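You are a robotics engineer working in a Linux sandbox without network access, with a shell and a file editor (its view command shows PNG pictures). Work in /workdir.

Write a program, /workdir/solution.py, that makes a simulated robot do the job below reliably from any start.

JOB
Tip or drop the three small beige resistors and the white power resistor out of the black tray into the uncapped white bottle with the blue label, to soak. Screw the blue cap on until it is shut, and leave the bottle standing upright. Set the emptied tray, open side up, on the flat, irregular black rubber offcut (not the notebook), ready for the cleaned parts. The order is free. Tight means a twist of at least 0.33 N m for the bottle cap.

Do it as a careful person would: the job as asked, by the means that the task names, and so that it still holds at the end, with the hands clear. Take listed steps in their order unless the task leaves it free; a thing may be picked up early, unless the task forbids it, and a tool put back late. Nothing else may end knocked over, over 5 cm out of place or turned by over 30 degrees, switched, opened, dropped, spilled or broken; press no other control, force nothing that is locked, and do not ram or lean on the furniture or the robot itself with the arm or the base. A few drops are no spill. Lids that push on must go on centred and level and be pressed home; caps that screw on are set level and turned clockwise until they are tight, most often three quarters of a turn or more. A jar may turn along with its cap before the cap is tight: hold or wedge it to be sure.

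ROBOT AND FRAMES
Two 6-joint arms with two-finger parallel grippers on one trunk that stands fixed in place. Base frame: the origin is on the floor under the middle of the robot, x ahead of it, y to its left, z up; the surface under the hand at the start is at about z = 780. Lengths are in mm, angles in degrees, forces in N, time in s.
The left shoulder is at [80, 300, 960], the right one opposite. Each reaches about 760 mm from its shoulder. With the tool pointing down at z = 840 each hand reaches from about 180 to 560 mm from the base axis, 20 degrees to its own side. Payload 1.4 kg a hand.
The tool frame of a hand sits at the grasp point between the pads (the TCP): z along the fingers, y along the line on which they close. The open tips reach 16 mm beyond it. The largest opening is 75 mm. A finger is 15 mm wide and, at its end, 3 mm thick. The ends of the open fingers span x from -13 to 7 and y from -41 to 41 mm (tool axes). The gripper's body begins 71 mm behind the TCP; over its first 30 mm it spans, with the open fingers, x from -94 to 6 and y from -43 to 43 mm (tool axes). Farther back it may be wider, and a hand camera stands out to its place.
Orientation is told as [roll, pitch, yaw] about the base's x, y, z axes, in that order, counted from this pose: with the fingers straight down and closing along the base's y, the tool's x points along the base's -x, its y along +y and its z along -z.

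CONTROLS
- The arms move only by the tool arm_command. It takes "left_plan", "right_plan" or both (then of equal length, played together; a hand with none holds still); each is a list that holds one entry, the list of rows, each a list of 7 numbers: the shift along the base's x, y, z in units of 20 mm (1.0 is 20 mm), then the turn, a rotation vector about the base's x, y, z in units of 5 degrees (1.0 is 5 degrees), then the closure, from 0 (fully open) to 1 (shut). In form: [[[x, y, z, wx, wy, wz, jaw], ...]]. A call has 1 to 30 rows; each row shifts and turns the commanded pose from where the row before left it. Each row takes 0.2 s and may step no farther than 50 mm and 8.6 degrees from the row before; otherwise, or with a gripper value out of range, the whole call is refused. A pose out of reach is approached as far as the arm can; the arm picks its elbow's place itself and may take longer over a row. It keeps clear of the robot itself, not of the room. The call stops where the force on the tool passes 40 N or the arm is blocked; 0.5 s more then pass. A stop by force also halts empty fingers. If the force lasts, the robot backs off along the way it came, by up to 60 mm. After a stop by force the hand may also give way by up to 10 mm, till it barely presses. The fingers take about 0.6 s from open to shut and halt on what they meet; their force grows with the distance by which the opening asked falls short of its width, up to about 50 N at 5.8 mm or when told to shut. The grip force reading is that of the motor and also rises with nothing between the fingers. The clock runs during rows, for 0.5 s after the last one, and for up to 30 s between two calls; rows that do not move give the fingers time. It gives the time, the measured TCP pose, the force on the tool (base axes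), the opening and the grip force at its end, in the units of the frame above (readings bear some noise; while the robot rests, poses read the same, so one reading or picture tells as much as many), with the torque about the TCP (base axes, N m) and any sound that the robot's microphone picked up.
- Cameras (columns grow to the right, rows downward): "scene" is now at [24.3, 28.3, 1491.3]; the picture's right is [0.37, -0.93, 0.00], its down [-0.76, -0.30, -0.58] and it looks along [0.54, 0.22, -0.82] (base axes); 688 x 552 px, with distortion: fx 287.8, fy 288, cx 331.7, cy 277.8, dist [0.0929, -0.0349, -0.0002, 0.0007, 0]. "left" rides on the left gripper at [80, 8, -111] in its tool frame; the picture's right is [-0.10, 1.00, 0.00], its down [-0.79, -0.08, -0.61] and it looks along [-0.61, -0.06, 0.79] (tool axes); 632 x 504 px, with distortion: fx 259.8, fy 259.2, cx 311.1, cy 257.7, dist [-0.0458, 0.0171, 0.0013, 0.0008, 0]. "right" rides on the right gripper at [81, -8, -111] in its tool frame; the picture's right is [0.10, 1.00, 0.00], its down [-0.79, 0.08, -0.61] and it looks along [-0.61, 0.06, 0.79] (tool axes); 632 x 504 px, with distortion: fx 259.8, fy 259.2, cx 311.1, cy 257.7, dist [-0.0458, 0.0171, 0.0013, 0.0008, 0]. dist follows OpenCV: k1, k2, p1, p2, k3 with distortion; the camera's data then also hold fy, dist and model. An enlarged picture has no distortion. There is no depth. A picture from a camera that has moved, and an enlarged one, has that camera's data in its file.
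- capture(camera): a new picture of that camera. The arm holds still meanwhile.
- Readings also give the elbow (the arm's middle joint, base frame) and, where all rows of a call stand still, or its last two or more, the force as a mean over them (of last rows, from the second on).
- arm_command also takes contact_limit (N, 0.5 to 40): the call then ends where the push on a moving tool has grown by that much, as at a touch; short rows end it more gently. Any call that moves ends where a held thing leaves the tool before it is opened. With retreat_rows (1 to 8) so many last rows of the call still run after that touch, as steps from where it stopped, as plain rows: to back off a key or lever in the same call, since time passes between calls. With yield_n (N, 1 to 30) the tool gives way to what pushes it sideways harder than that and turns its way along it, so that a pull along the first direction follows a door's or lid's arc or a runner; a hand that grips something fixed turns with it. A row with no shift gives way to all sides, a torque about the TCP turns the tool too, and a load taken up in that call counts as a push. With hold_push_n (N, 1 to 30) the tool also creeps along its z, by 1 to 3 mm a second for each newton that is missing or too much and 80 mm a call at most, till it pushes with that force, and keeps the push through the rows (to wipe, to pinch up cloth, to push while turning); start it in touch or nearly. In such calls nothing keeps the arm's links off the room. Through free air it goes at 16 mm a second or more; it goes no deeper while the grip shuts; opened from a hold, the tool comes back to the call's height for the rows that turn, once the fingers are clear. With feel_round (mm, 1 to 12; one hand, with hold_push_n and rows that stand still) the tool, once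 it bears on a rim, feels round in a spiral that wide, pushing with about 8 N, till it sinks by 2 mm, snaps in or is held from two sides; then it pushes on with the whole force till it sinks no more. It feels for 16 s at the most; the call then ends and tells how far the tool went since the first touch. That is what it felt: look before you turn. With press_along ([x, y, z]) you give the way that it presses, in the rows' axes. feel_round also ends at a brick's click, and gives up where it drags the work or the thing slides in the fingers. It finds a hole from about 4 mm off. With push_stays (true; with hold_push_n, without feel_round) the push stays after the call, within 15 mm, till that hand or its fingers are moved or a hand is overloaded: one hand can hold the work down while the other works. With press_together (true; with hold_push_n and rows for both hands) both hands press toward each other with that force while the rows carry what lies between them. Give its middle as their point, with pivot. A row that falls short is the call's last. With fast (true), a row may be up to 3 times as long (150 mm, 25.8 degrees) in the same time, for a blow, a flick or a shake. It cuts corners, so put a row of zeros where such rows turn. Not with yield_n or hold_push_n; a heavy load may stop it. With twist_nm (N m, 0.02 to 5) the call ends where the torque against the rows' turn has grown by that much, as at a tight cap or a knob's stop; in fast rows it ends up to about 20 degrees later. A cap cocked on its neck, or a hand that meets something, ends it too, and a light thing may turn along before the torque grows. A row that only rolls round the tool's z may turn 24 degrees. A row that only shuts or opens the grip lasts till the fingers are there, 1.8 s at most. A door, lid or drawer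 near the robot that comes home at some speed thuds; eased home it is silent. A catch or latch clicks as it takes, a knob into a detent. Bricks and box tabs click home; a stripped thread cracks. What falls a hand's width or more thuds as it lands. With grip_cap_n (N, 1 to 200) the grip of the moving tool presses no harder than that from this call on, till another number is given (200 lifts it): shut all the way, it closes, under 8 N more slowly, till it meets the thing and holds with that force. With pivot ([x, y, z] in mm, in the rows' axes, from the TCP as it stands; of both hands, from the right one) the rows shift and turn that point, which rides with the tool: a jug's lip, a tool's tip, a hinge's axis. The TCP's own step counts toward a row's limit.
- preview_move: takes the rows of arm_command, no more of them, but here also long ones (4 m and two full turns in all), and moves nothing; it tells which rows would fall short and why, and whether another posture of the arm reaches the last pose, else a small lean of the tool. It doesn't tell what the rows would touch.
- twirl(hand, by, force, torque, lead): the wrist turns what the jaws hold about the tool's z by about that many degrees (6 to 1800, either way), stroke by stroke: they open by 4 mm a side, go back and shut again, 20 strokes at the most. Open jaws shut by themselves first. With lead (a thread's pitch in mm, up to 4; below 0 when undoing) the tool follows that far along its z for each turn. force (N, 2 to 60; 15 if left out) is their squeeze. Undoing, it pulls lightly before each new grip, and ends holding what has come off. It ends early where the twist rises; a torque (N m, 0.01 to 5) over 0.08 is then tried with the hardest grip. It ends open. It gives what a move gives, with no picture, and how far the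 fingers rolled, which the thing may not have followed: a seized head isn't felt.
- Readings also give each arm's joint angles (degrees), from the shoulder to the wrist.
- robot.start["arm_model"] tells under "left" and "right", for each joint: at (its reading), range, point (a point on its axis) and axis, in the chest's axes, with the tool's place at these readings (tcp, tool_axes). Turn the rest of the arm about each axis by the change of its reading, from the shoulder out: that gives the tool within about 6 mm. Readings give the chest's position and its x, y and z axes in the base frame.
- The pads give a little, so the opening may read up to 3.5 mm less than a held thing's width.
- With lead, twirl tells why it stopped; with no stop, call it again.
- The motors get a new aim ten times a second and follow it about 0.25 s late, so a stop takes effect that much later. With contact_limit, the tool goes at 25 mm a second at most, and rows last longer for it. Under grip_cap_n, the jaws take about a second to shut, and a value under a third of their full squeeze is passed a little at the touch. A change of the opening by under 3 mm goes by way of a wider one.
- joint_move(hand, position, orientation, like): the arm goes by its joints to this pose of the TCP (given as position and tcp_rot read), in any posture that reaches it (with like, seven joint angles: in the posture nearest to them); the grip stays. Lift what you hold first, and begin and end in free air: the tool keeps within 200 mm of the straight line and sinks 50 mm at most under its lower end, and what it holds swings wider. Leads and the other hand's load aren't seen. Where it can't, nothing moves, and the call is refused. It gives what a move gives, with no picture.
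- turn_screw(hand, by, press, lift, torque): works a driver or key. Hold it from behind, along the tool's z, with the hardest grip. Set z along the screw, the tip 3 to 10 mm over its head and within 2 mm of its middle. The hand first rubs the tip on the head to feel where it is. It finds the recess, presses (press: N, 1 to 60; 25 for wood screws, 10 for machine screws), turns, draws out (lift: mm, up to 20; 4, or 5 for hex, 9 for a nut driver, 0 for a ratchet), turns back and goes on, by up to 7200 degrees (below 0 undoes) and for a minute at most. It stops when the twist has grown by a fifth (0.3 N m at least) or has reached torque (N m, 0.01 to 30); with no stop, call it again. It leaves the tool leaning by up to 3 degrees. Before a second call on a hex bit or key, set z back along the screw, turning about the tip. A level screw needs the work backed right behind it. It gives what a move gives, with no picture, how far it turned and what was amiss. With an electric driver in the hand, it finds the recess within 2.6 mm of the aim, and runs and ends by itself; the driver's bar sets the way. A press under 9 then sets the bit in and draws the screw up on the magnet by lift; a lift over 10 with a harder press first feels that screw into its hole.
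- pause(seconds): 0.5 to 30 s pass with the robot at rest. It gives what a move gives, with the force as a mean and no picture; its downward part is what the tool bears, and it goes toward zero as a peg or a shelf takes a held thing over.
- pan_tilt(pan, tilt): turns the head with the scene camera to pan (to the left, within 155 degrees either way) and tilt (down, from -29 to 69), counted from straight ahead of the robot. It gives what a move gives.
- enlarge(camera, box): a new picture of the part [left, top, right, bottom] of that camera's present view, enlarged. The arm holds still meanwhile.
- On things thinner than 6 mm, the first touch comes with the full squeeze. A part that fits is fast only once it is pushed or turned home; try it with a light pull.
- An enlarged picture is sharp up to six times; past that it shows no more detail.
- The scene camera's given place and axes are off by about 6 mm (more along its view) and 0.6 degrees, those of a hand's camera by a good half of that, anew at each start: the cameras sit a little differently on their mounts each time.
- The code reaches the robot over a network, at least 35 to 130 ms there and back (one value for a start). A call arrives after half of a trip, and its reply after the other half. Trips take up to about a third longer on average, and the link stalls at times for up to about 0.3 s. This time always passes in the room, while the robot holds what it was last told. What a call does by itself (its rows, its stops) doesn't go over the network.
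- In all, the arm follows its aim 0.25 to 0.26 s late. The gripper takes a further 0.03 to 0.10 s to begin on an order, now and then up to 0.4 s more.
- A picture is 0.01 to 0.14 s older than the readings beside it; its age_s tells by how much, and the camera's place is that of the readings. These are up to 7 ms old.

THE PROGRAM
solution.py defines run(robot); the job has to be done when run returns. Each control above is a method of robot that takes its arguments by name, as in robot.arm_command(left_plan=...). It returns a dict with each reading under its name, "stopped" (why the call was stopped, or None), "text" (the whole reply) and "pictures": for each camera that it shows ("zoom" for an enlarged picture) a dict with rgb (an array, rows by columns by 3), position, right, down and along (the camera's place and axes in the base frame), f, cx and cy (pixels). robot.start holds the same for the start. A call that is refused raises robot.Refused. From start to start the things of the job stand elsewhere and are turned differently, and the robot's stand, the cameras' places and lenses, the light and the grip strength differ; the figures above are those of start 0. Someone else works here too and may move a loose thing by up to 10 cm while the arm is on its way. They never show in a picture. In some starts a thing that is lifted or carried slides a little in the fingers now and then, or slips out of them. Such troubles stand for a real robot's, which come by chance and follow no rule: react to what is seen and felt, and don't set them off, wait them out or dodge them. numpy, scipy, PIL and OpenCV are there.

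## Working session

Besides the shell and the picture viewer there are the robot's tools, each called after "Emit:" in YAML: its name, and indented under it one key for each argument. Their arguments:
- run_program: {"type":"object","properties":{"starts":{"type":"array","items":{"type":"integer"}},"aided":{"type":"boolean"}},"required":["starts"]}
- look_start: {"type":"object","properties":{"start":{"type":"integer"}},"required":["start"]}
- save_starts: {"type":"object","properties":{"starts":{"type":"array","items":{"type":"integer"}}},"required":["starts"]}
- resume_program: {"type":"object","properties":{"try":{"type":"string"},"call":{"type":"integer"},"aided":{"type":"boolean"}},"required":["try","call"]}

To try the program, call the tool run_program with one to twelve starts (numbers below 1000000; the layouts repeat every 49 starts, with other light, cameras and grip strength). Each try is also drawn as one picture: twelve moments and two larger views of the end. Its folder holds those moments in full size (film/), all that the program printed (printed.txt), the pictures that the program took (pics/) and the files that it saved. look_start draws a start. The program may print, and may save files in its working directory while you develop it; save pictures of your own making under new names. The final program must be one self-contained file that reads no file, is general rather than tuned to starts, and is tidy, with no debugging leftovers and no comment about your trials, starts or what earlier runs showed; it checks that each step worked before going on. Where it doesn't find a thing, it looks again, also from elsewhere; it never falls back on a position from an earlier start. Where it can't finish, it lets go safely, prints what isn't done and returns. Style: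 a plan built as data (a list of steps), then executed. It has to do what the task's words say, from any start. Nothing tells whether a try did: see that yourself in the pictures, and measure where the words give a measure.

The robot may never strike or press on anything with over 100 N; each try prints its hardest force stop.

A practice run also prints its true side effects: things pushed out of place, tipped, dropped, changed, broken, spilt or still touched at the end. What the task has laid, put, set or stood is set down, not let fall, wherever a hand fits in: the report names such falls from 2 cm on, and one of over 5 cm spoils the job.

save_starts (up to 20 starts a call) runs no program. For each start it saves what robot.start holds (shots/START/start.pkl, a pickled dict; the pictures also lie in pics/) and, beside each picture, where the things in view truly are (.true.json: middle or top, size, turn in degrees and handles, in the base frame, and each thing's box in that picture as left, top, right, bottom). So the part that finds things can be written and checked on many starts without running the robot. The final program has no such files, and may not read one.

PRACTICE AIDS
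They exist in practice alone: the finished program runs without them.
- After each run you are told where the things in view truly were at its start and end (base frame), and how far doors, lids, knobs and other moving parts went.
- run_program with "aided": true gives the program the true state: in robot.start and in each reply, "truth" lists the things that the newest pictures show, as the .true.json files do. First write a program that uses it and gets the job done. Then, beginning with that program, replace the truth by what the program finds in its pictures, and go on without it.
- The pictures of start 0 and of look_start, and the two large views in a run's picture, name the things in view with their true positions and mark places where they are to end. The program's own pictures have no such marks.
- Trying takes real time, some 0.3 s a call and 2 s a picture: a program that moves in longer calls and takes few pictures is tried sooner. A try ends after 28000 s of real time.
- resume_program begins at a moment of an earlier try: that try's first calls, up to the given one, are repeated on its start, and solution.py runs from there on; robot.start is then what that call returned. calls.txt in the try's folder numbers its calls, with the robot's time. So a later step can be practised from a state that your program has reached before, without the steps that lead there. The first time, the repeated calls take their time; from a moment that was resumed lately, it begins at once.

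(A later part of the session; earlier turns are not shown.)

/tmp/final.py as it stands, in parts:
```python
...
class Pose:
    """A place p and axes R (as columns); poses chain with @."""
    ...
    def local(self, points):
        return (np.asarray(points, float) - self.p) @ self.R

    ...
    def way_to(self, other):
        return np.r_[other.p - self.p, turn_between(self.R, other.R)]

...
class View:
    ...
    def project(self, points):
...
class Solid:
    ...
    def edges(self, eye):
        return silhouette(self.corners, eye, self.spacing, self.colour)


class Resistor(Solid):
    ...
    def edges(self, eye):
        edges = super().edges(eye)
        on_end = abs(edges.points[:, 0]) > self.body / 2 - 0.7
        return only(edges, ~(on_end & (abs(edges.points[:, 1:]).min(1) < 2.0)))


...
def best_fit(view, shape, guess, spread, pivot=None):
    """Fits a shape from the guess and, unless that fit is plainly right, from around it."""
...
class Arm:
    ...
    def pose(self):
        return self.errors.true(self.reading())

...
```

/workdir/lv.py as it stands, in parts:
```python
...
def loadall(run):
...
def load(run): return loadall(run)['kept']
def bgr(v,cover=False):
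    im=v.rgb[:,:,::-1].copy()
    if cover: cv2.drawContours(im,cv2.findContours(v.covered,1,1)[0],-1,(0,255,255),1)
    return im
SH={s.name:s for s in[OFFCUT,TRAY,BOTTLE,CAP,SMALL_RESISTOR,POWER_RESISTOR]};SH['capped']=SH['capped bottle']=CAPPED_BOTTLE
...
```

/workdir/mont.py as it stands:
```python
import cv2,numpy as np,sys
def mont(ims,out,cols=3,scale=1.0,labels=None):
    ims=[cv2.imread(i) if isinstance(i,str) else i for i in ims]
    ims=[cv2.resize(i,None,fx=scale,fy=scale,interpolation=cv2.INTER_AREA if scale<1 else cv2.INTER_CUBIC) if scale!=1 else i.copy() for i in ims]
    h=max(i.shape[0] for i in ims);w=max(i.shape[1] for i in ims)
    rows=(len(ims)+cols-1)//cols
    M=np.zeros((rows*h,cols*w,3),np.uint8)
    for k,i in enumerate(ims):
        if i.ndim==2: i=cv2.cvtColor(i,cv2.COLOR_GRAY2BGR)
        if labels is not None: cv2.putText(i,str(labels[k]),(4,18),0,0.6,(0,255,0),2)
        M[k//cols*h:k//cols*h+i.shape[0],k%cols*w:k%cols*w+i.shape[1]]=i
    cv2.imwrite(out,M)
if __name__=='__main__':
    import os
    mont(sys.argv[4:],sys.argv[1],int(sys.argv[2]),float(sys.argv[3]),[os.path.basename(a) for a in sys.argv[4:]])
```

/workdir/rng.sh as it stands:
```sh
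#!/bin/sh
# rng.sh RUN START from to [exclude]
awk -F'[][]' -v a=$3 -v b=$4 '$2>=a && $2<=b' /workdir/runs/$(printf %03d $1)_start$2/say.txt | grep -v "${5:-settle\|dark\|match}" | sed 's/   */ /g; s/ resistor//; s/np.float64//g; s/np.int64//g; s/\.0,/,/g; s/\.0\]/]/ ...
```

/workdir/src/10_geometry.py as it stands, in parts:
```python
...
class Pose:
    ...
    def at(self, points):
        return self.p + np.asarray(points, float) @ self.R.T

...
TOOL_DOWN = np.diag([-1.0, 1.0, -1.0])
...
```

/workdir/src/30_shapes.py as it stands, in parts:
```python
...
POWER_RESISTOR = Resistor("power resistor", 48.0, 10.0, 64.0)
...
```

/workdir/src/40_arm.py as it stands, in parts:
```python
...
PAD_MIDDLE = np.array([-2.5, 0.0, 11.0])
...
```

```bash
cd /workdir && python - <<'E'
from lv import *
ims=[]
for run,k in [('24.217',46),('24.207',161),('24.211',246),('24.217',241)]:
    l=load(run)[k]; im=bgr(l['view'],True); v=l['view'];sh=SH[l.get('shape',l['name'])];P=l['fit']
    for p in v.project(P.at(sh.edges(P.local(v.pose.p)).points)): cv2.circle(im,tuple(np.rint(np.clip(p,-999,2000)*16).astype(int).tolist()),10,(0,0,255),-1,cv2.LINE_AA,4)
    ims.append(cv2.resize(im,(632,504)))
mont(ims,'v/a.png',2,0.8,['217 held','207 cap','211 bottle','217 offcut'])
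E
W=140 ./rng.sh 24 207 305 317 'dark' | head -12
```

```text
[306] examine scene bottle [-3.2 -4. 8.4 0.2 -0.3 0. ] 0.97
[306] found bottle <[361. 195.6 780. ] x[1, 0, 0] z[0, 0, 1]>
[307] on neck scene <[ 0. 0. 136.2] x[1, 0, 0] z[0, 0, 1]> 0.0
[307] TRUTH [('alcohol', [360, 195, 852], -26, 0)]
[307] 08:14:56 58 ACT lay the cap on the bottle
[308] on neck scene <[ 0. 0. 136.2] x[1, 0, 0] z[0, 0, 1]> 0.0
[308] TRUTH [('alcohol', [360, 195, 852], -26, 0)]
[310] examine scene cap [-2.4 -0.8 -0.2 -0. 0. 0. ] 0.81
[310] found cap <[438.8 186.1 779.8] x[1, -0, -0] z[0, 0, 1]>
[312] examine scene bottle [-3.2 -3.9 8.5 0.2 -0.3 0. ] 0.97
[312] found bottle <[361. 195.6 780. ] x[1, 0, 0] z[0, 0, 1]>
[313] FAILED there is no better place within reach for the bottle
```

View /workdir/v/a.png

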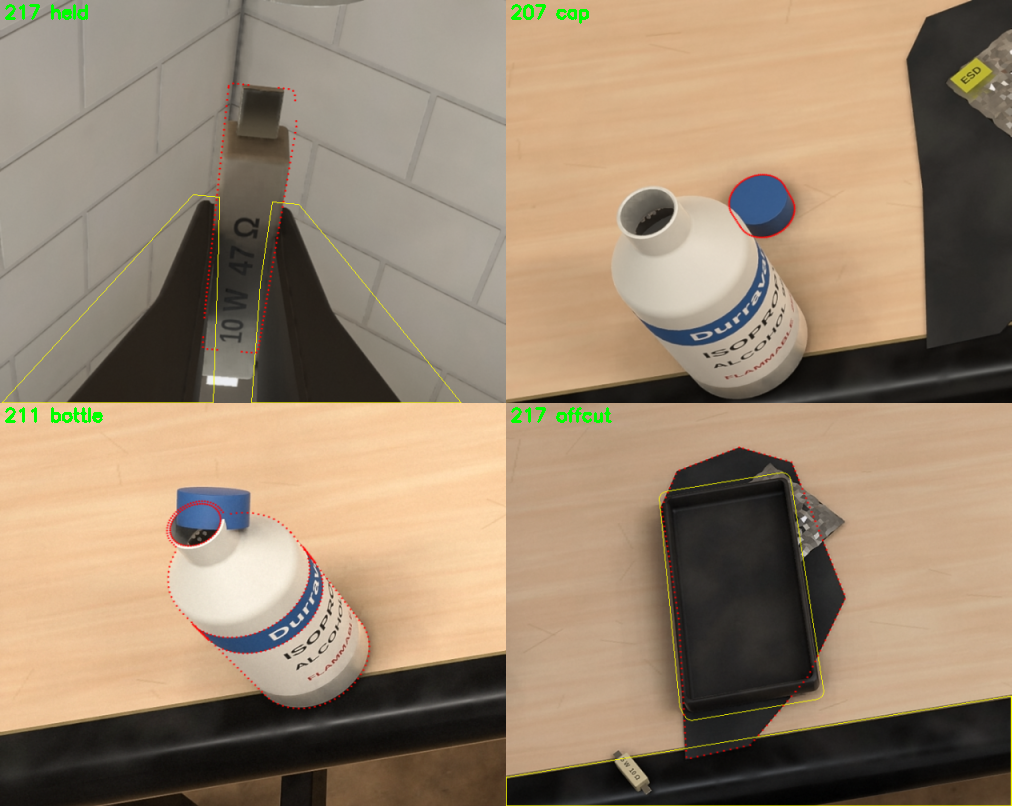

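```bash
cd /workdir && W=120 ./rng.sh 24 217 80 87 'settle\|match\|route\|fix\| go ' | tail -3; cat > t37.py <<'E'
from lv import *
D=loadall('24.217'); L=D['kept']
l=L[46]; v=l['view']; print('anchor',l['anchor'])
for sp in ([2.5,.5,2,.5,5,.5],[5,.5,4,.5,8,.5],[7,.5,5,.5,12,.5],[7,.5,2,.5,12,.5]):
    f=best_fit(v,POWER_RESISTOR,l['anchor'],sp,PAD_MIDDLE); print(sp,l['anchor'].way_to(f.pose),round(f.support,2))
for i in range(84,101):
    n,kw,r=D['log'][i-1]
    t=[(t['centre'],t['yaw'],t['tilt']) for t in r.get('truth',[]) if 'power res' in t['name']]
    if t:
        P=Pose(r['right_position'],Rotation.from_euler('xyz',r['right_tcp_rot'],degrees=True).as_matrix()@TOOL_DOWN) if 'right_position' in r else P
        print(i,n,t,P.local(t[0][0]))
    elif 'right_position' in r: P=Pose(r['right_position'],Rotation.from_euler('xyz',r['right_tcp_rot'],degrees=True).as_matrix()@TOOL_DOWN)
E
python t37.py
```

```text
[84] gripped power 9.2 36.7 [-4.8 -0.3 0.2 -0.5 0.9 0.2]
[86] in hand 9.2 [ 2.5 -0. 12. ] [-0.5 -0. -1.1 0.1 1.4 0.1] 0.6
anchor <[ 3. -0. 13.] x[0.99, -0.0, -0.14] z[-0.14, 0.0, -0.99]>
[2.5, 0.5, 2, 0.5, 5, 0.5] [-0.9   0.2   0.2  -0.07 -0.65  0.03] 0.46
[5, 0.5, 4, 0.5, 8, 0.5] [-4.59  0.15 -1.   -0.05 -5.42  0.02] 0.56
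[7, 0.5, 5, 0.5, 12, 0.5] [ 5.27  0.76  3.57 -0.15 -5.49  0.42] 0.68
[7, 0.5, 2, 0.5, 12, 0.5] [-7.05  0.13  0.3  -0.03 -1.45  0.04] 0.72
84 pause [([547.0, -249.0, 790.0], -178.0, 1)] [-2.16 -0.32 12.17]
85 arm_command [([546.0, -249.0, 815.0], -178.0, 1)] [-1.68  0.42 13.08]
86 enlarge [([546.0, -249.0, 815.0], -178.0, 1)] [-1.68  0.42 13.08]
87 capture [([546.0, -249.0, 815.0], -178.0, 1)] [-1.68  0.42 13.08]
88 enlarge [([546.0, -249.0, 815.0], -178.0, 1)] [-1.68  0.42 13.08]
89 arm_command [([450.0, 89.0, 991.0], 68.0, 92)] [ 3.96 -3.85 12.76]
90 arm_command [([418.0, 194.0, 988.0], 58.0, 92)] [ 6.27 -3.33 12.14]
91 pause [([418.0, 194.0, 988.0], 57.0, 92)] [ 6.56 -3.35 12.08]
92 enlarge [([418.0, 194.0, 988.0], 57.0, 92)] [ 6.56 -3.35 12.08]
93 arm_command [([408.0, 230.0, 977.0], 57.0, 92)] [ 6.75 -3.67 11.6 ]
94 pause [([408.0, 230.0, 977.0], 56.0, 92)] [ 6.75 -3.81 11.57]
95 enlarge [([408.0, 230.0, 977.0], 56.0, 92)] [ 6.75 -3.81 11.57]
96 enlarge [([408.0, 230.0, 977.0], 56.0, 92)] [ 6.75 -3.81 11.57]
97 arm_command [([408.0, 232.0, 993.0], 57.0, 92)] [ 8.13 -3.04 12.34]
98 arm_command [([592.0, -195.0, 849.0], -173.0, 16)] [ 0.24  1.31 14.09]
99 arm_command [([547.0, -253.0, 828.0], -178.0, 1)] [-0.52 -1.76 13.14]
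100 arm_command [([545.0, -247.0, 793.0], -178.0, 1)] [-1.06 -0.68 12.9 ]
```

```bash
cd /workdir && wc -l src/* && cat b.sh && cat strip.py && cat src/00_head.txt && cat src/90_plan.py
```

```text
     8 src/00_head.txt
   222 src/10_geometry.py
   266 src/20_bench.py
   237 src/30_shapes.py
   125 src/35_finding.py
   280 src/40_arm.py
   248 src/50_cell.py
   236 src/55_handling.py
    50 src/58_bottle.py
   156 src/60_resistors.py
   180 src/70_cap.py
    16 src/80_tray.py
    75 src/90_plan.py
    58 src/dev.py
    39 src/x5.py
    10 src/x6.py
    13 src/x7.py
    74 src/x8.py
    28 src/x9.py
  2321 total
#!/bin/sh
cd /workdir; cat src/[1-8]*.py src/${1:-90_plan}.py src/dev.py > solution.py; python -m py_compile solution.py
"""Builds the clean final file from src."""
import ast, glob, re, sys
DEV = {'note', 'tnote', 'compare', 'keep'}
text = open('src/00_head.txt').read() + ''.join(open(f).read() for f in sorted(glob.glob('src/[1-9]*.py')))
text = ''.join(l for l in text.splitlines(True) if '#DEV' not in l)
is_dev = lambda n: isinstance(n, ast.Call) and isinstance(n.func, ast.Name) and n.func.id in DEV
while True:
    lines = text.splitlines(True); starts = [0]
    for l in lines: starts.append(starts[-1] + len(l))
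    span = lambda n: (starts[n.lineno - 1] + n.col_offset, starts[n.end_lineno - 1] + n.end_col_offset)
    for n in ast.walk(ast.parse(text)):
        if isinstance(n, ast.Expr) and is_dev(n.value):
            a, b = span(n)
            if text[a - 2:a] == '; ': text = text[:a - 2] + text[b:]
            elif text[b:b + 2] == '; ': text = text[:a] + text[b + 2:]
            else: text = text[:starts[n.lineno - 1]] + text[starts[n.end_lineno]:]
            break
        if is_dev(n):
            (a, b), (c, d) = span(n), span(n.args[1]); text = text[:a] + text[c:d] + text[b:]
            break
    else: break
assert text.isascii()
open(sys.argv[1], 'w').write(text)
print(len(text.splitlines()), 'lines; longest', max(map(len, text.splitlines())), '; over 120:', sum(len(l) > 120 for l in text.splitlines()))
"""Puts four resistors to soak in a bottle, screws its cap tight and sets their tray on a rubber offcut.

The job is the list PLAN at the end of this file; `run` works through it and checks each step by sight or feel.
Things are found by fitting their outlines to the pictures. As the arms' readings are some millimetres and degrees
off, each hand locates itself by the grain of the bench and aims by what its own camera sees.
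Lengths are in mm, angles in degrees, and places in the robot's base frame unless told otherwise.
"""

# ---------------------------------------------------------------- the plan

Step = namedtuple("Step", "aim act is_done tries steps_back", defaults=[0])


def survey(cell):
    if cell.bench is None:
        cell.clear_the_view()
        cell.map_bench()
    for name, arm in cell.arms.items():
        if not arm.errors.samples:
            cell.calibrate(name)
    for name in cell.shapes:
        cell.find(name)


def is_surveyed(cell):
    return cell.places.keys() == cell.shapes.keys()


PLAN = [
    Step("find the things and calibrate the hands", survey, is_surveyed, 3),
    Step("drop the resistors into the bottle", soak_next_resistor, resistors_are_soaking, 18),
    Step("lay the cap on the bottle", lay_cap_on, cap_is_on, 5),
    Step("screw the cap tight", tighten_cap, cap_is_tight, 4, steps_back=1),
    Step("set the tray on the rubber offcut", set_tray_on_offcut, tray_is_on_offcut, 6),
    Step("leave the bottle upright where it stood", bring_bottle_back, bottle_is_back, 4),
]
TROUBLES = (Failed, ValueError, cv2.error)  # the latter two come from pictures that show nothing of use


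def make_safe(cell):
    """Sets down what the hands hold and draws them back, the upper hand first."""
    for arm in sorted(cell.arms.values(), key=lambda each: -each.pose().p[2]):
        for _ in range(3):
            try:
                empty_hand(cell, arm)
                cell.park(arm)
                break
            except TROUBLES as why:
                print(f"While drawing back: {why}.")
                note("SAFE", why)


def report(cell, undone):
    if cell.soaking < RESISTOR_COUNT:
        undone.append(f"only {cell.soaking} of the {RESISTOR_COUNT} resistors were seen to go into the bottle")
    if undone:
        print("Not done: " + "; ".join(undone) + ".")
    else:
        print(f"Done. Both hands felt a twist of at least {cell.cap_twist:.2f} N m on the cap.")


def run(robot):
    """Checks and acts in turn, and goes on to the next step only once this one is seen to be done."""
    cell, tries_left, at = Cell(robot), [step.tries for step in PLAN], 0
    while at < len(PLAN) and tries_left[at] >= 0:
        step, steps_back = PLAN[at], 0
        try:
            if step.is_done(cell):
                at += 1
                continue
            if tries_left[at]:
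                note("ACT", step.aim)
                step.act(cell)
                cell.setbacks = 0
        except TROUBLES as why:
            print(f"Trying to {step.aim}: {why}.")
            note("FAILED", why)
            make_safe(cell)
            cell.setbacks += 1
            steps_back = step.steps_back
        tries_left[at] -= 1
        at -= steps_back
    report(cell, [step.aim for step in PLAN[at:]])
```

```bash
cd /workdir && cat src/58_bottle.py src/60_resistors.py
```

```text
# ---------------------------------------------------------------- the bottle's place

TRAY_SEAT = Pose([-8.0, 9.0, OFFCUT_HEIGHT + 1])  # where the offcut has most rubber under the tray


def reach_margin(hand, point, nearest, farthest):
    radius = apart(point, arm_base(hand))
    return min(radius - nearest, farthest - radius)


def bottle_margin(cell, bottle):
    """By how many mm the bottle's place suits the work of both hands and keeps off the other things."""
    pairs = [min(reach_margin(holder, bottle.p, 470, 700), reach_margin(turner, bottle.p, 270, 490))
             for holder, turner in (("left", "right"), ("right", "left"))]
    margins = [max(pairs)]
    for name, distance in (("cap", 95), ("tray", 190)):
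        if name in cell.places:
            margins.append(apart(cell.places[name].p, bottle.p) - distance)
    return min(*margins, margin_to_offcut(cell, bottle))


def margin_to_offcut(cell, bottle):
    out = abs((cell.places["offcut"] @ TRAY_SEAT).local(bottle.p)[:2]) - TRAY_HALF
    return np.linalg.norm(out.clip(0)) - Bottle.RADIUS - 25


def move_bottle(cell, suits):
    bottle = cell.places["bottle"]
    cell.bottle_home = cell.bottle_home or bottle
    relocate(cell, Thing(cell.shapes["bottle"], bottle), suits)


def handy_bottle(cell):
    """Finds the bottle; where it stands badly for the work, moves it first."""
    if bottle_margin(cell, cell.find("bottle")) < 0:
        move_bottle(cell, lambda goal: bottle_margin(cell, goal) > 14)
        cell.find("bottle")
    return cell.places["bottle"]


def bring_bottle_back(cell):
    move_bottle(cell, lambda goal: apart(goal.p, cell.bottle_home.p) < 28)


def bottle_is_back(cell):
    """The bottle stands upright, and near where it stood unless that place is needed for the tray."""
    bottle, home = cell.find("bottle"), cell.bottle_home
    return home is None or apart(bottle.p, home.p) < 42 or margin_to_offcut(cell, home) < -10


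# ---------------------------------------------------------------- the resistors

RESISTOR_COUNT = 4
FINGER_OVER_RIM = np.array([8.0, 0.0, -2.0])  # the point of a finger that comes nearest to the bottle


def changed_spots(cell, views, eye):
    """Middles of the specks on the bench that were not there when it was mapped, the plainest first."""
    now = Bench(views)
    specks = now.specks()
    change = np.minimum(*(np.linalg.norm(each, axis=-1) for each in (specks, specks - cell.bench.specks())))
    hidden = np.any([cell.bench.behind(eye, corners) for corners in cell.standing(3)], 0)
    in_both = morph(now.rgb.any(-1) & cell.bench.rgb.any(-1), cv2.MORPH_ERODE, 8)
    change = blur(change.clip(0, 0.3) * (cell.bench.top & in_both & ~hidden), 6)
    peaks = [tuple(peak[0]) for peak in blobs((change == cv2.dilate(change, disc(12))) & (change > 0.06), 1)]
    note('peaks', [(Bench.LOW + at, round(float(change[at]), 2)) for at in sorted(peaks, key=lambda at: -change[at])[:14]])
    return [np.r_[Bench.LOW + at, BENCH_Z] for at in sorted(peaks, key=lambda at: -change[at])]


def strays_seen(cell, camera):
    """A resistor beside the tray. The hands look only where the head can't: behind the things of the job."""
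    wide = cell.wide_view(camera)
    spots = changed_spots(cell, cell.bench_tiles() if camera == "scene" else [wide], wide)
    spots = [spot for spot in spots if min(apart(spot, arm_base(hand)) for hand in SIDE) < 700]
    if camera != "scene":
        unseen = np.any([cell.bench.behind(cell.rig.lenses["scene"], corners) for corners in cell.standing(35)], 0)
        spots = [spot for spot in spots if cell.bench.read(unseen, spot) and wide.sees(spot + ring(12, 0)).all()]
    for spot in spots[:10]:
        stray = resistor_near(keep("stray", cell.close_view(camera, spot + ring(55, 0)), spot=spot), spot, 28)
        if stray:
            return [stray]
    return []


def loose_resistors(cell):
    """The resistors in the tray or, once it is empty, beside it; missing ones are sought from all sides."""
    tray = cell.find("tray")
    found = resistors_in(keep("res", cell.close_view("scene", surroundings(TRAY, tray, 10))), tray)
    if found:
        return found
    bottle = cell.find("bottle")
    if cell.soaking >= RESISTOR_COUNT:
        return strays_seen(cell, "scene")
    return cell.search(partial(strays_seen, cell), bottle.p)


def lower_end(load):
    """The middle of the held resistor's end on the camera's side, and its axis, in the tool's frame."""
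    kind, held = load
    axis = held.R[:, 0] * np.sign(held.R[0, 0])
    return held.p + axis * kind.body / 2, axis


def over_mouth(load, heading, height, bottle):
    """The tool's pose that holds a resistor upright with its lower end this high over the mouth."""
    end, axis = lower_end(load)
    R = bottle.R @ tool(heading - bottle.yaw, 90) @ about(1, np.degrees(np.arctan2(axis[2], axis[0])))
    return Pose(bottle.at((Bottle.HEIGHT + height) * UP) - R @ end, R)


def mouth_approach(arm, load, bottle):
    """The joints' slack at the mouth and the heading, as straight from the shoulder as will do, that gives it."""
    headings = bearing(bottle.p - arm_base(arm.name)) + np.array([0, 15, -15, 30, -30, 45, -45])
    return max(((min(arm.slack(over_mouth(load, heading, 0, bottle)), 15), heading) for heading in headings),
               key=lambda approach: approach[0])


def picks(cell, resistor):
    """The arms and grips that can take a resistor into the bottle, each after its merit."""
    (kind, pose), bottle = resistor, cell.places["bottle"]
    for arm in cell.arms.values():
        if reach_margin(arm.name, bottle.p, 370, 750) > 0 and reach_margin(arm.name, pose.p, 165, 610) > 0:
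            for grip in feeding_grips(kind):
                margin = ease(arm, [pose @ grip], HOLDS[kind].opening, bottle)
                if margin > 7:
                    margin = min(margin, mouth_approach(arm, Thing(kind, squared(grip.inverse())), bottle)[0])
                if margin > 7:
                    yield margin - 0.4 * lean_of(grip), arm, grip


def can_pick(cell, resistors, least_merit=-np.inf):
    return all(any(merit > least_merit for merit, *_ in picks(cell, each)) for each in resistors)


def bring_within_reach(cell, resistors):
    """Moves the tray, or a resistor that lies beside it, to where a hand can pick."""
    tray, stray = cell.places["tray"], resistors[0]
    if (abs(tray.local(stray.pose.p)[:2]) > TRAY_HALF).any():
        relocate(cell, stray, lambda goal: can_pick(cell, [Thing(stray.shape, goal)], 9))
        return

    def suits(goal):
        return can_pick(cell, [Thing(kind, goal @ tray.inverse() @ pose) for kind, pose in resistors], 9)

    relocate(cell, Thing(TRAY, tray), suits, resistors)


def drop_into_bottle(cell, arm):
    bottle = cell.spot("scene", "bottle") or cell.places["bottle"]
    _, heading = mouth_approach(arm, arm.load, bottle)
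    end, axis = lower_end(arm.load)
    depth = np.clip((end - FINGER_OVER_RIM) @ axis - 2.5, 0, 5.5)

    def target(height, bottle):
        return over_mouth(arm.load, heading, height, bottle)

    waiting, back = target(35, bottle), toward(bearing(arm.pose().p - bottle.p))
    for distance in (150, 40):
        if arm.slack(waiting.moved(distance * back)) > 3:
            cell.travel(arm, waiting.moved(distance * back), step=25)
    if apart(arm.pose().p, waiting.p) > 70:
        cell.travel(arm, waiting, step=25)
    bottle = arm.gauge(BOTTLE, bottle, 10)
    for overshoot in (0, 1.5, 3):
        bottle = line_up(arm, bottle, partial(target, 21), 2.5)
        bottle = line_up(arm, bottle, partial(target, 3), 1.0, load_in_view=False)
        arm.go(target(-depth - overshoot, bottle), step=4, in_touch=True)
        bottle = arm.gauge(BOTTLE, bottle, 4)
        off = arm.pose().way_to(target(-depth, bottle))
        note("off in", off, arm.width(), depth); compare(arm, bottle)
        if not is_holding(arm, arm.load.shape):
            raise Failed(f"the {arm.load.shape.name} has left the fingers")
        if off[2] > min(-2.5, 2 - depth) and np.linalg.norm(off[:2]) < 3.5:
            arm.withdraw()
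            return
    raise Failed(f"the {arm.load.shape.name} does not go into the bottle's mouth")


def soak_next_resistor(cell):
    """Drops one more resistor into the bottle, or makes it possible to."""
    handy_bottle(cell)
    if not can_pick(cell, cell.loose):
        bring_within_reach(cell, sorted(cell.loose, key=lambda each: can_pick(cell, [each])))
        return
    choices = []
    for resistor in cell.loose:
        others = [each for each in cell.loose if each is not resistor]
        for merit, arm, grip in picks(cell, resistor):
            room = finger_room(resistor.pose @ grip, HOLDS[resistor.shape].opening, others)
            choices.append((merit + 4 * min(room, 4), resistor, arm, grip))
    resistor, arm, grip = cell.choose(choices)
    note("PICK", arm.name, lean_of(grip), grip)
    take(cell, arm, resistor, grip)
    arm.go(arm.pose().raised(30), step=8)
    if not arm.check_load():
        raise Failed(f"the {resistor.shape.name} is not seen between the fingers")
    drop_into_bottle(cell, arm)
    cell.soaking += 1


def resistors_are_soaking(cell):
    cell.loose = loose_resistors(cell)
    note("LOOSE", [each.pose.p for each in cell.loose], cell.soaking)
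    return not cell.loose
```

```bash
cd /workdir && cat src/40_arm.py src/55_handling.py
```

```text
# ---------------------------------------------------------------- the robot

FULL_OPENING = 75.0
TIP_Z = 16.0
PAD_MIDDLE = np.array([-2.5, 0.0, 11.0])
TIP_CORNER = np.array([5.2, 1.8, TIP_Z])  # a fingertip's foremost point in its camera; y counts from the pad
FINGER = np.array([[x, y, z] for z, xs, ys in [(16.6, (6, -10.5), (-0.3, 4.0)), (0, (8, -14), (-0.3, 9)),
                                               (-58, (9, -84), (-0.3, 31))] for x in xs for y in ys])
GRIPPER_BODY = np.array([[x, y, z] for x in (8, -96) for y in (-70, 70) for z in (-66, -101)])
FINGER_BALLS = np.array([[-3, 2, 9, 7], [-4, 3, -5, 10], [-8, 5, -22, 15], [-12, 12, -45, 20],
                         [-35, 8, -38, 16], [-62, 12, -60, 22], [-35, 12, -62, 22]], float)
HAND_BALLS = np.array([[-18, 25, -84, 27], [-18, -25, -84, 27], [-70, 25, -84, 27], [-70, -25, -84, 27],
                       [-48, 0, -120, 40], [-44, 0, -166, 42], [-90, 0, -166, 40],
                       [87, 0, -120, 19], [50, 0, -125, 14], [15, 0, -125, 14]], float)
FRICTION_LAG = np.array([0.17, 0.6, 0.33, 0.24, 0.18, 0.25])
DROOP_LIMIT = np.array([1.0, 3.0, 3.0, 3.0, 1.5, 1.5])
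JOINT_SCATTER, BLOCKED_STRAIN = 0.15, 2.5
JOINT_CHOICES = np.array(list(np.ndindex(*[2] * 6)))[1:]


def eased(count, ramp):
    """Shares of a way at which the rows end, slower at both ends."""
    pace = np.minimum(ramp, np.minimum(np.arange(1, count + 1), np.arange(count, 0, -1)))
    return np.cumsum(pace) / pace.sum()


def balls_at(hand, q, opening):
    """Balls that fill the fingers (first), the hand and the arm: centres for each posture, and radii."""
    links = links_at(hand, np.atleast_2d(q))
    finger = FINGER_BALLS + [0, opening / 2, 0, 0]
    balls = np.vstack([finger, finger * [1, -1, 1, 1], HAND_BALLS])
    on_hand = links.p[:, None] + balls[:, :3] @ links.R.transpose(0, 2, 1)
    on_arm = np.stack([links.pitch + share * (links.elbow - links.pitch) for share in np.linspace(0, 1, 5)], 1)
    return np.concatenate([on_hand, on_arm], 1), np.r_[balls[:, 3], [55.0] * 5]


def gap_to_arm(points, hand, pose, opening):
    centres, radii = balls_at(hand, joints_for(hand, pose), opening)
    return (np.linalg.norm(points[..., None, :] - centres[0], axis=-1) - radii).min(-1)


def gap_to_plate(points):
    return np.linalg.norm((abs(points - PLATE_MIDDLE) - PLATE_HALF).clip(0), axis=-1)


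def fingertip_in(view, tip):
    """The pixel of the dark finger's foremost point; the view and the tip are given in the tool's frame."""
    grey = blur(view.rgb.mean(-1), 0.8)
    middle = view.project(tip)
    near = cv2.circle(np.zeros(grey.shape, np.uint8), middle.astype(int).tolist(), 75, 1, -1) > 0
    finger, behind = np.percentile(grey[near], [2, 50])
    if behind < 1.6 * finger + 15:
        return None
    pixels = max(blobs(near & (grey < (finger + behind) / 2), 1), key=len)[:, ::-1]
    rays = view.rays(pixels)
    lead = view.focal[0] * np.arctan2(rays[:, 0], rays[:, 2])
    apex = pixels[lead > lead.max() - 2].mean(0)
    pointed = 120 < np.sum(lead > lead.max() - 20) < 650
    return apex if pointed and np.linalg.norm(apex - middle) < 62 else None


class Rig:
    """The robot with its latest readings and its head camera."""

    def __init__(self, robot):
        self.robot = robot
        self.state = dict(robot.start)
        self.lenses = {name: View(picture) for name, picture in robot.start.get("pictures", {}).items()}

    def call(self, control, **arguments):
        try:
            reply = getattr(self.robot, control)(**arguments)
        except self.robot.Refused as refusal:
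            raise Failed(f"{control} was refused: {refusal}") from refusal
        self.state.update(reply)
        return reply

    def wait(self, seconds):
        return self.call("pause", seconds=seconds)

    def capture(self, camera):
        self.lenses[camera] = View(self.call("capture", camera=camera)["pictures"][camera])
        return self.lenses[camera]

    def enlarge(self, camera, pixels):
        """An enlarged picture that takes in these pixels of the camera's view."""
        size = self.lenses[camera].size
        low, high = np.clip([pixels.min(0), pixels.max(0)], 0, size)
        half = size / 2 * np.clip(((high - low) / size).max(), 1 / 6, 0.8)
        middle = np.clip((low + high) / 2, half, size - half)
        box = [int(edge) for edge in np.r_[middle - half, middle + half]]
        return View(self.call("enlarge", camera=camera, box=box)["pictures"]["zoom"])


class Arm:
    """One arm, moved in true poses; `aim` is its commanded pose as the robot itself reckons it."""

    def __init__(self, rig, name):
        self.rig, self.name = rig, name
        self.errors = ArmErrors(name)
        self.aim, self.aim_known = self.reading(), True
        self.opening = min(self.width(), FULL_OPENING)
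        self.droop = np.zeros(6)
        self.mount = None
        self.load = self.gripped_as = self.taken_at = self.way_out = None

    def reads(self, what):
        return np.array(self.rig.state[f"{self.name}_{what}"], float)

    def reading(self):
        turned = Rotation.from_euler("xyz", self.reads("tcp_rot"), degrees=True).as_matrix()
        return Pose(self.reads("position"), turned @ TOOL_DOWN)

    def pose(self):
        return self.errors.true(self.reading())

    def posture(self):
        return joints_for(self.name, self.aim)

    def angles(self):
        return joints_for(self.name, self.reading())

    def width(self):
        return float(self.reads("gripper_width"))

    def slack(self, *poses):
        """The least angle that any joint has left at these poses."""
        return min(joint_slack(self.errors.joints(pose, rounds=0)) for pose in poses)

    def play(self, aims, in_touch=False, **options):
        """Runs through the aims; tells why the robot stopped early, or None. Free moves show how the joints droop."""
        closure, rows = float(np.clip(1 - self.opening / FULL_OPENING, 0, 1)), []
        before, late_aim = self.angles(), joints_for(self.name, [self.aim, *aims][-5:][0])
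        for aim in aims:
            row = self.aim.way_to(aim) / np.repeat([20, 5], 3)
            parts = int(max(np.linalg.norm(row[:3]) / 2.4, np.linalg.norm(row[3:]) / 1.68)) + 1
            rows += [[*(row / parts).tolist(), closure]] * parts
            self.aim = aim
        for first in range(0, len(rows), 30):
            reply = self.rig.call("arm_command", **{f"{self.name}_plan": [rows[first:first + 30]]}, **options)
            why = reply["stopped"] or ("it fell short" if "out of reach" in reply["text"] else None)
            if why:
                self.aim, self.aim_known = self.reading(), False
                return why
        sense = np.sign(self.posture() - late_aim)
        moved = ((self.angles() - before) * sense > 0.2) & (not in_touch)
        if moved.any() and not self.aim_known:
            self.aim = pose_at(self.name, self.angles() + self.droop + moved * sense * FRICTION_LAG)
            self.aim_known = True
        droop = np.clip(self.posture() - self.angles() - sense * FRICTION_LAG, -DROOP_LIMIT, DROOP_LIMIT)
        self.droop += 0.6 * (droop - self.droop) * moved
        return None

    def must_play(self, aims, **options):
        why = self.play(aims, **options)
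        if why:
            raise Failed(f"the {self.name} hand was stopped: {why}")

    def aims_for(self, poses):
        """Aims that take the tool through true poses: each moving joint is led by its lag."""
        aim, at, aims = self.posture(), self.angles(), []
        for q in map(self.errors.joints, poses):
            moving = abs(q - at) > 0.15
            aim, at = np.where(moving, q + self.droop + np.sign(q - at) * FRICTION_LAG, aim), np.where(moving, q, at)
            aims.append(pose_at(self.name, aim))
        return aims

    def go(self, pose, step=12.0, **options):
        """Moves in a straight line and slows down at its end."""
        start = self.pose()
        way = start.way_to(pose)
        count = int(max(np.linalg.norm(way[:3]), 3 * np.linalg.norm(way[3:])) / step) + 3
        if self.slack(pose) < 1.5:
            raise Failed(f"the {self.name} arm does not reach {pose.p.round()}")
        self.must_play(self.aims_for([start.part_way(pose, share) for share in eased(count, 3)]), **options)
        note("   go", self.pose().way_to(pose))

    def sweep(self, postures, step=36.0):
        """Moves through joint postures, easing in and out."""
        corners = [self.posture(), *postures]
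        q = np.vstack([np.linspace(a, b, 40) for a, b in zip(corners, corners[1:])])
        links = links_at(self.name, q)
        rows = np.max([np.linalg.norm(np.diff(links.p, axis=0), axis=1) / step,
                       np.linalg.norm(turn_between(links.R[:-1], links.R[1:]), axis=1) / 7.5,
                       abs(np.diff(q, axis=0)).max(1) / 8.0], 0)
        along = np.r_[0, np.cumsum(rows + 1e-9)]
        marks = eased(int(along[-1]) + 5, 5) * along[-1]
        self.must_play([pose_at(self.name, at) for at in np.array([np.interp(marks, along, j) for j in q.T]).T])

    def settle(self, pose, across, height):
        """Trims the tool onto a pose. Every joint that moves adds scatter, so it moves only those that pay."""
        weights = 1 / np.array([across, across, height, 1.2, 1.2, 1.2])
        for good_enough in np.linspace(1.2, 2.4, 6):
            q, way = self.angles(), self.pose().way_to(pose) * weights
            strain = self.posture() - self.droop - q
            note("   settle", way / weights)
            if np.linalg.norm(way) < good_enough or abs(strain).max() > BLOCKED_STRAIN:
                return
            levers = weights * [pose_at(self.name, q).way_to(pose_at(self.name, q + one)) for one in np.eye(6)]
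            trims = np.array([np.linalg.pinv((levers * moving[:, None]).T) @ way * moving for moving in JOINT_CHOICES])
            left = ((trims @ levers - way) ** 2).sum(1) + JOINT_CHOICES @ ((JOINT_SCATTER * levers) ** 2).sum(1)
            trim = trims[left.argmin()]
            sense = np.sign(trim)
            slack = (0.8 * FRICTION_LAG - sense * strain).clip(0, 2 * FRICTION_LAG)
            self.must_play([pose_at(self.name, self.posture() + 0.9 * trim + sense * slack)])

    def jaws(self, opening, **options):
        self.opening = opening
        self.play([self.aim], in_touch=True, **options)

    def withdraw(self):
        """Lets go and leaves the place of work the way it came."""
        if self.way_out:
            opening, shift = self.way_out
            self.jaws(opening)
            self.load = None
            self.must_play(self.aims_for([self.pose().moved(share * shift) for share in eased(8, 4)]))
            self.way_out = None

    def seen(self, view):
        """A picture of this hand's camera, put at its true pose and with the gripper marked."""
        on_tool = view.placed(self.mount)
        finger = FINGER + [0, self.width() / 2, 0]
        for part in (finger, finger * [1, -1, 1], GRIPPER_BODY):
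            on_tool.cover(part)
        return on_tool.placed(self.pose() @ self.mount)

    def close_up(self, points):
        lens = self.rig.lenses[self.name].placed(self.pose() @ self.mount)
        return self.seen(self.rig.enlarge(self.name, lens.project(points)))

    def gauge(self, shape, guess, doubt):
        """Where a thing stands as seen from this hand, whatever the errors of the arm."""
        self.rig.wait(0.8)
        view = self.close_up(surroundings(shape, guess, 5 + doubt))
        if self.load:
            view.cover(surroundings(self.load.shape, self.load_pose(), 1.5))
        fit = best_fit(view, shape, guess, [doubt] * 3 + [0.7, 0.7, 0 if shape.is_round else 3])
        note("   gauge", shape.name, guess.way_to(fit.pose), fit.support)
        keep(shape.name, view, fit=fit.pose, support=fit.support)
        if fit.support < shape.least_support:
            raise Failed(f"the {self.name} camera does not see the {shape.name} where it was")
        return fit.pose

    def load_pose(self):
        return self.pose() @ self.load.pose

    def check_load(self):
        """Looks how the held thing now sits in the fingers; tells whether it was seen there."""
        shape, held = self.load
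        view = self.close_up(surroundings(shape, self.load_pose(), 12)).placed(self.mount)
        if isinstance(shape, Resistor):
            fit = best_fit(view, shape, self.gripped_as, [2.5, 0.5, 2, 0.5, 5, 0.5], PAD_MIDDLE)
        else:
            fit = best_fit(view, shape, held, [4, 0.7, 4, 0.7, 8, 0.7], PAD_MIDDLE)
        note("   in hand", self.width(), fit.pose.p, held.way_to(fit.pose), fit.support)
        keep("held", view, fit=fit.pose, support=fit.support, shape=shape.name, anchor=self.gripped_as)
        if fit.support > shape.least_support:
            self.load = Thing(shape, fit.pose)
        return fit.support > shape.least_support

    def find_fingertips(self, stated):
        """The camera's mount that puts both fingertips where it sees them, or None against a dark background."""
        tips = (TIP_CORNER + [0, self.width() / 2, 0]) * [[1, -1, 1], [1, 1, 1]]
        lens = self.rig.lenses[self.name].placed(stated)
        view = self.rig.enlarge(self.name, lens.project(tips * [1, 1.5, 1])).placed(stated)
        keep("tips", view, hand=self.name, width=self.width())
        found = [fingertip_in(view, tip) for tip in tips]
        if any(pixel is None for pixel in found):
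            return None

        def mount(u):
            return stated.moved(6.0 * u[:3], 0.35 * u[3:])

        def misfit(u):
            return np.r_[(view.placed(mount(u)).project(tips) - found).ravel() / 0.5, u]

        fit = least_squares(misfit, np.zeros(6))
        note("tips", self.name, fit.x, fit.cost)
        return mount(fit.x) if fit.cost < 12 else None
# ---------------------------------------------------------------- taking, carrying and setting down

Hold = namedtuple("Hold", "grips width opening depth squeeze lift")
HEADINGS = np.arange(0, 360, 15)


def pinch(point, heading, lean, depth):
    """The tool's pose with its pads centred on a point and their lowest corner this deep below it."""
    R = tool(heading, lean)
    along = TIP_Z + (depth + (TIP_CORNER[0] - PAD_MIDDLE[0]) * R[2, 0]) / R[2, 2]
    return Pose(point - R @ [PAD_MIDDLE[0], 0, along], R)


def round_grips(height, leans, depth):
    return [pinch(height * UP, heading, lean, depth) for heading in HEADINGS for lean in leans]


def wall_grips():
    x, y = TRAY_HALF - TRAY_WALL / 2
    walls = [([along, side * y], 0) for along in (-48, -24, 0, 24, 48) for side in (-1, 1)]
    walls += [([-x, 0], 90), ([x, 0], 90)]
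    return [pinch([*at, TRAY_FLOOR + 7], heading + flip, lean, 5.0)
            for at, heading in walls for flip in (0, 180) for lean in (0, 15, 28, 40)]


def resistor_grips(kind, off_middle, leans, tilts):
    """Grips across a lying resistor, leaning along it and tilted to its sides."""
    depth = kind.side / 2 - 2
    return [Pose([0, 0, abs(tilt) / 12], about(0, tilt)) @ pinch(off_middle * toward(heading), heading, lean, depth)
            for heading, lean, tilt in product((0, 180), leans, tilts)]


def feeding_grips(kind):
    """Steep grips that leave enough of a resistor sticking out, on the camera's side, to go into the bottle."""
    return resistor_grips(kind, max(18.5 - kind.body / 2, 0.5), (0, 7, 14), (0, -7, 7, -14, 14))


def resistor_hold(kind):
    return Hold(resistor_grips(kind, 0, (0, 20, 35), (0, -12, 12, -25, 25)), kind.side, kind.side + 11, 8, 40, 18)


def squared(held):
    """A resistor's pose in the tool's frame once its sides lie flat on the pads."""
    across = held.R[:, 1] * np.sign(held.R[1, 1])
    return Pose(held.p * [1, 0, 1], turn(np.degrees(np.cross(across, [0, 1, 0]))) @ held.R)


HOLDS = {
    TRAY: Hold(wall_grips(), TRAY_WALL, 17, 11, 200, 16),
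    CAP: Hold(round_grips(CAP_HEIGHT / 2, (0, 10, 20, 30, 40), 5.3), 2 * CAP_RADIUS, 46, 14, 40, 18),
    BOTTLE: Hold(round_grips(Bottle.HEIGHT - 7, (15, 30, 45, 55), 8.5), 2 * Bottle.NECK, 44, 17, 40, 14),
    CAPPED_BOTTLE: Hold(round_grips(Bottle.HEIGHT - 4, (15, 30, 45, 55), 9.0), 2 * CAP_RADIUS, 46, 18, 40, 14),
    SMALL_RESISTOR: resistor_hold(SMALL_RESISTOR),
    POWER_RESISTOR: resistor_hold(POWER_RESISTOR),
}


def ease(arm, poses, opening, bottle):
    """The lesser of the joints' slack (degrees) and the arm's room (mm) at these poses and over them."""
    poses = [pose.raised(height) for pose in poses for height in (0, 45)]
    slack = arm.slack(*poses)
    if slack < 0:
        return slack
    centres, radii = balls_at(arm.name, [joints_for(arm.name, pose) for pose in poses], opening)
    gaps = np.minimum(gap_to_plate(centres), BOTTLE.gap(bottle.local(centres)) if bottle else np.inf)
    return min(slack, (gaps - radii).min())


def finger_room(grip, opening, resistors):
    """How far the open fingertips stay from these resistors."""
    tips = grip.at([[x, side * (opening / 2 + y), 12] for x in (-10, -2, 6) for y in (-4, 4) for side in (-1, 1)])
    gaps = [np.linalg.norm((abs(pose.local(tips)[:, :2]) - [kind.length / 2, kind.side / 2]).clip(0), axis=1).min()
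            for kind, pose in resistors]
    return min(gaps, default=np.inf)


def lean_of(pose):
    return angle_between(pose.R[:, 2], -UP)


def come_down(cell, arm, thing, grip):
    """Looks from close above and brings the open fingers down beside a thing; gives its pose as seen."""
    (shape, pose), depth = thing, HOLDS[thing.shape].depth
    for _ in range(3):
        arm.go((pose @ grip).raised(depth + 6))
        arm.settle((pose @ grip).raised(depth + 6), 1.5, 2.0)
        pose = cell.look_at(arm, shape, pose, 4)
        arm.settle((pose @ grip).raised(depth + 6), 1.0, 2.0)
        arm.go((pose @ grip).raised(1.0), step=5)
        if arm.pose().p[2] - (pose @ grip).p[2] < depth - 3:
            arm.settle(pose @ grip, 1.0, 0.8)
        if np.linalg.norm(arm.pose().p - (pose @ grip).p) < 3:
            return pose
        note("AGAIN", arm.pose().way_to(pose @ grip))
    raise Failed(f"the fingers did not get down beside the {shape.name}")


def take(cell, arm, thing, grip):
    """Shuts the fingers on a thing, which centres and squares it; `grip` is the tool's pose on the thing."""
    (shape, pose), hold = thing, HOLDS[thing.shape]
    open_hand(cell, arm, hold.opening)
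    cell.travel(arm, (pose @ grip).raised(hold.depth + 35))
    pose = cell.look_at(arm, shape, pose, 10)
    arm.way_out = hold.opening, 40 * UP
    pose = come_down(cell, arm, Thing(shape, pose), grip)
    arm.jaws(0, grip_cap_n=hold.squeeze)
    cell.rig.wait(0.5)
    note("gripped", shape.name, arm.width(), arm.reads("grip_force"), arm.pose().way_to(pose @ grip))
    if not is_holding(arm, shape):
        raise Failed(f"the fingers shut to {arm.width():.1f} mm instead of holding the {shape.name}")
    held = arm.pose().inverse() @ pose
    held.p[1] = grip.inverse().p[1]
    arm.gripped_as = squared(held) if isinstance(shape, Resistor) else held
    arm.load, arm.taken_at = Thing(shape, arm.gripped_as), arm.pose()


def is_holding(arm, shape):
    width = HOLDS[shape].width
    return max(width - 3.5, 0.4) < arm.width() < width + 3


def lower_and_release(arm, pose):
    arm.go(pose.raised(4), step=6)
    arm.settle(pose.raised(4), 2.0, 1.5)
    arm.go(pose.raised(-0.5), step=3, in_touch=True)
    arm.withdraw()


def put_back(cell, arm):
    """Sets a held thing down: on the spot if it is carried low, else where it was taken."""
    pose, origin = arm.pose(), arm.taken_at
    if pose.p[2] - origin.p[2] < 25:
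        origin = pose.raised(origin.p[2] - pose.p[2])
    else:
        arm.go(pose.raised(20))
        cell.travel(arm, origin.raised(35), step=25)
    lower_and_release(arm, origin)


def empty_hand(cell, arm):
    if arm.load and is_holding(arm, arm.load.shape):
        put_back(cell, arm)
    arm.withdraw()


def open_hand(cell, arm, opening):
    empty_hand(cell, arm)
    arm.jaws(opening)


def carry(cell, thing, goals, resistors=()):
    """Takes a thing, carries it low and straight to the handiest of the goals, and sets it down."""
    (shape, pose), hold = thing, HOLDS[thing.shape]
    bottle = None if shape.name == "bottle" else cell.places.get("bottle")
    choices = []
    for arm, grip in product(cell.arms.values(), hold.grips):
        if arm.slack(pose @ grip) > 5 and finger_room(pose @ grip, hold.opening, resistors) > 6:
            for goal in goals:
                way = [pose.part_way(goal, share) @ grip for share in np.linspace(0, 1, 5)]
                margin = ease(arm, way, hold.opening, bottle)
                effort = 0.15 * lean_of(grip) + 0.08 * np.linalg.norm(grip.p[:2]) + 0.01 * abs(pose.way_to(goal)[5])
                choices += [(min(margin, 20) - effort, arm, grip, goal)] * bool(margin > 5)
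    if not choices:
        return False
    arm, grip, goal = cell.choose(choices)
    note("CARRY", shape.name, arm.name, grip, goal)
    take(cell, arm, thing, grip)
    lifted = arm.pose().raised(hold.lift)
    arm.go(lifted, step=5)
    arm.settle(lifted, 4.0, 2.0); tnote(shape.name)
    arm.check_load()
    start, end = arm.load_pose(), goal.raised(hold.lift)
    way = start.way_to(end)
    shares = eased(int(max(np.linalg.norm(way[:3]) / 12, abs(way[5]) / 5)) + 5, 4)
    arm.must_play(arm.aims_for([start.part_way(end, share) @ arm.load.pose.inverse() for share in shares]))
    cell.wide_view(arm.name)
    arm.check_load()
    arm.settle(end @ arm.load.pose.inverse(), 2.0, 2.0)
    tnote(shape.name)
    lower_and_release(arm, goal @ arm.load.pose.inverse())
    tnote(shape.name, "bag")
    if shape.name in cell.places:
        cell.places[shape.name] = goal
    return True


def free_spots(cell, thing):
    """Poses on bare wood, nearest first, to which a thing can be carried low and straight."""
    shape, pose = thing
    view = keep("ground", cell.close_view("scene", pose.p + rounded_box(330, 330, 0, 1)))
    bare = morph(Bench([view]).wood, cv2.MORPH_CLOSE, 3) | cell.bench.behind(view, surroundings(shape, pose, 14))
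    bare &= cell.bench.top
    if shape.name == "bottle":
        bare |= cell.bench.patch(cell.bottle_home.at(ring(Bottle.RADIUS + 22, 0)))
    for name in cell.places.keys() - {shape.name}:
        bare &= ~cell.bench.patch(cell.places[name].at(cell.shapes[name].corners))
    room = cv2.distanceTransform(bare.astype(np.uint8), cv2.DIST_L2, 3)
    rim = silhouette(shape.corners, 1e4 * UP, 10, ANY).points
    foot = np.vstack([rim * share for share in (1, 0.7, 0.3)])

    def crowding(place, margin):
        return np.mean(cell.bench.read(room, place.at(foot)) < margin)

    shifts = level_grid([-300, -300], [51, 51], 0, 12).reshape(-1, 3)
    moves = product(shifts, [0] if shape.is_round else range(-90, 91, 30))
    for shift, yaw in sorted(moves, key=lambda move: np.linalg.norm(move[0]) + 0.6 * abs(move[1])):
        goal = Pose(pose.p + shift, about(2, pose.yaw + yaw))
        if crowding(goal, 12) == 0:
            on_the_way = max(crowding(pose.part_way(goal, share), 5) for share in np.linspace(0, 1, 10))
            if isinstance(shape, Resistor) or on_the_way <= crowding(pose, 5):
                yield goal


def relocate(cell, thing, suits, resistors=()):
    """Carries a thing to the nearest free spot that suits."""
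    goals = islice(filter(suits, free_spots(cell, thing)), 40)
    if not any(carry(cell, thing, [goal], resistors) for goal in goals):
        raise Failed(f"there is no better place within reach for the {thing.shape.name}")


def line_up(arm, bottle, target, tolerance, load_in_view=True):
    """Looks and trims till the held thing is where `target` puts it over the bottle; gives the bottle as last seen."""
    arm.go(target(bottle), step=7)
    arm.settle(target(bottle), 2.5, 2.5)
    for _ in range(7):
        bottle = arm.gauge(BOTTLE, bottle, 5)
        if load_in_view and not arm.check_load():
            raise Failed(f"the {arm.load.shape.name} is not seen between the fingers")
        off = arm.pose().way_to(target(bottle))
        note("   off", off); compare(arm, bottle)
        if np.linalg.norm(off[:2]) < tolerance and abs(off[2]) < 3:
            return bottle
        arm.settle(target(bottle), 0.6, 1.5)
    raise Failed(f"the {arm.load.shape.name} does not come to rest over the bottle's mouth")
```

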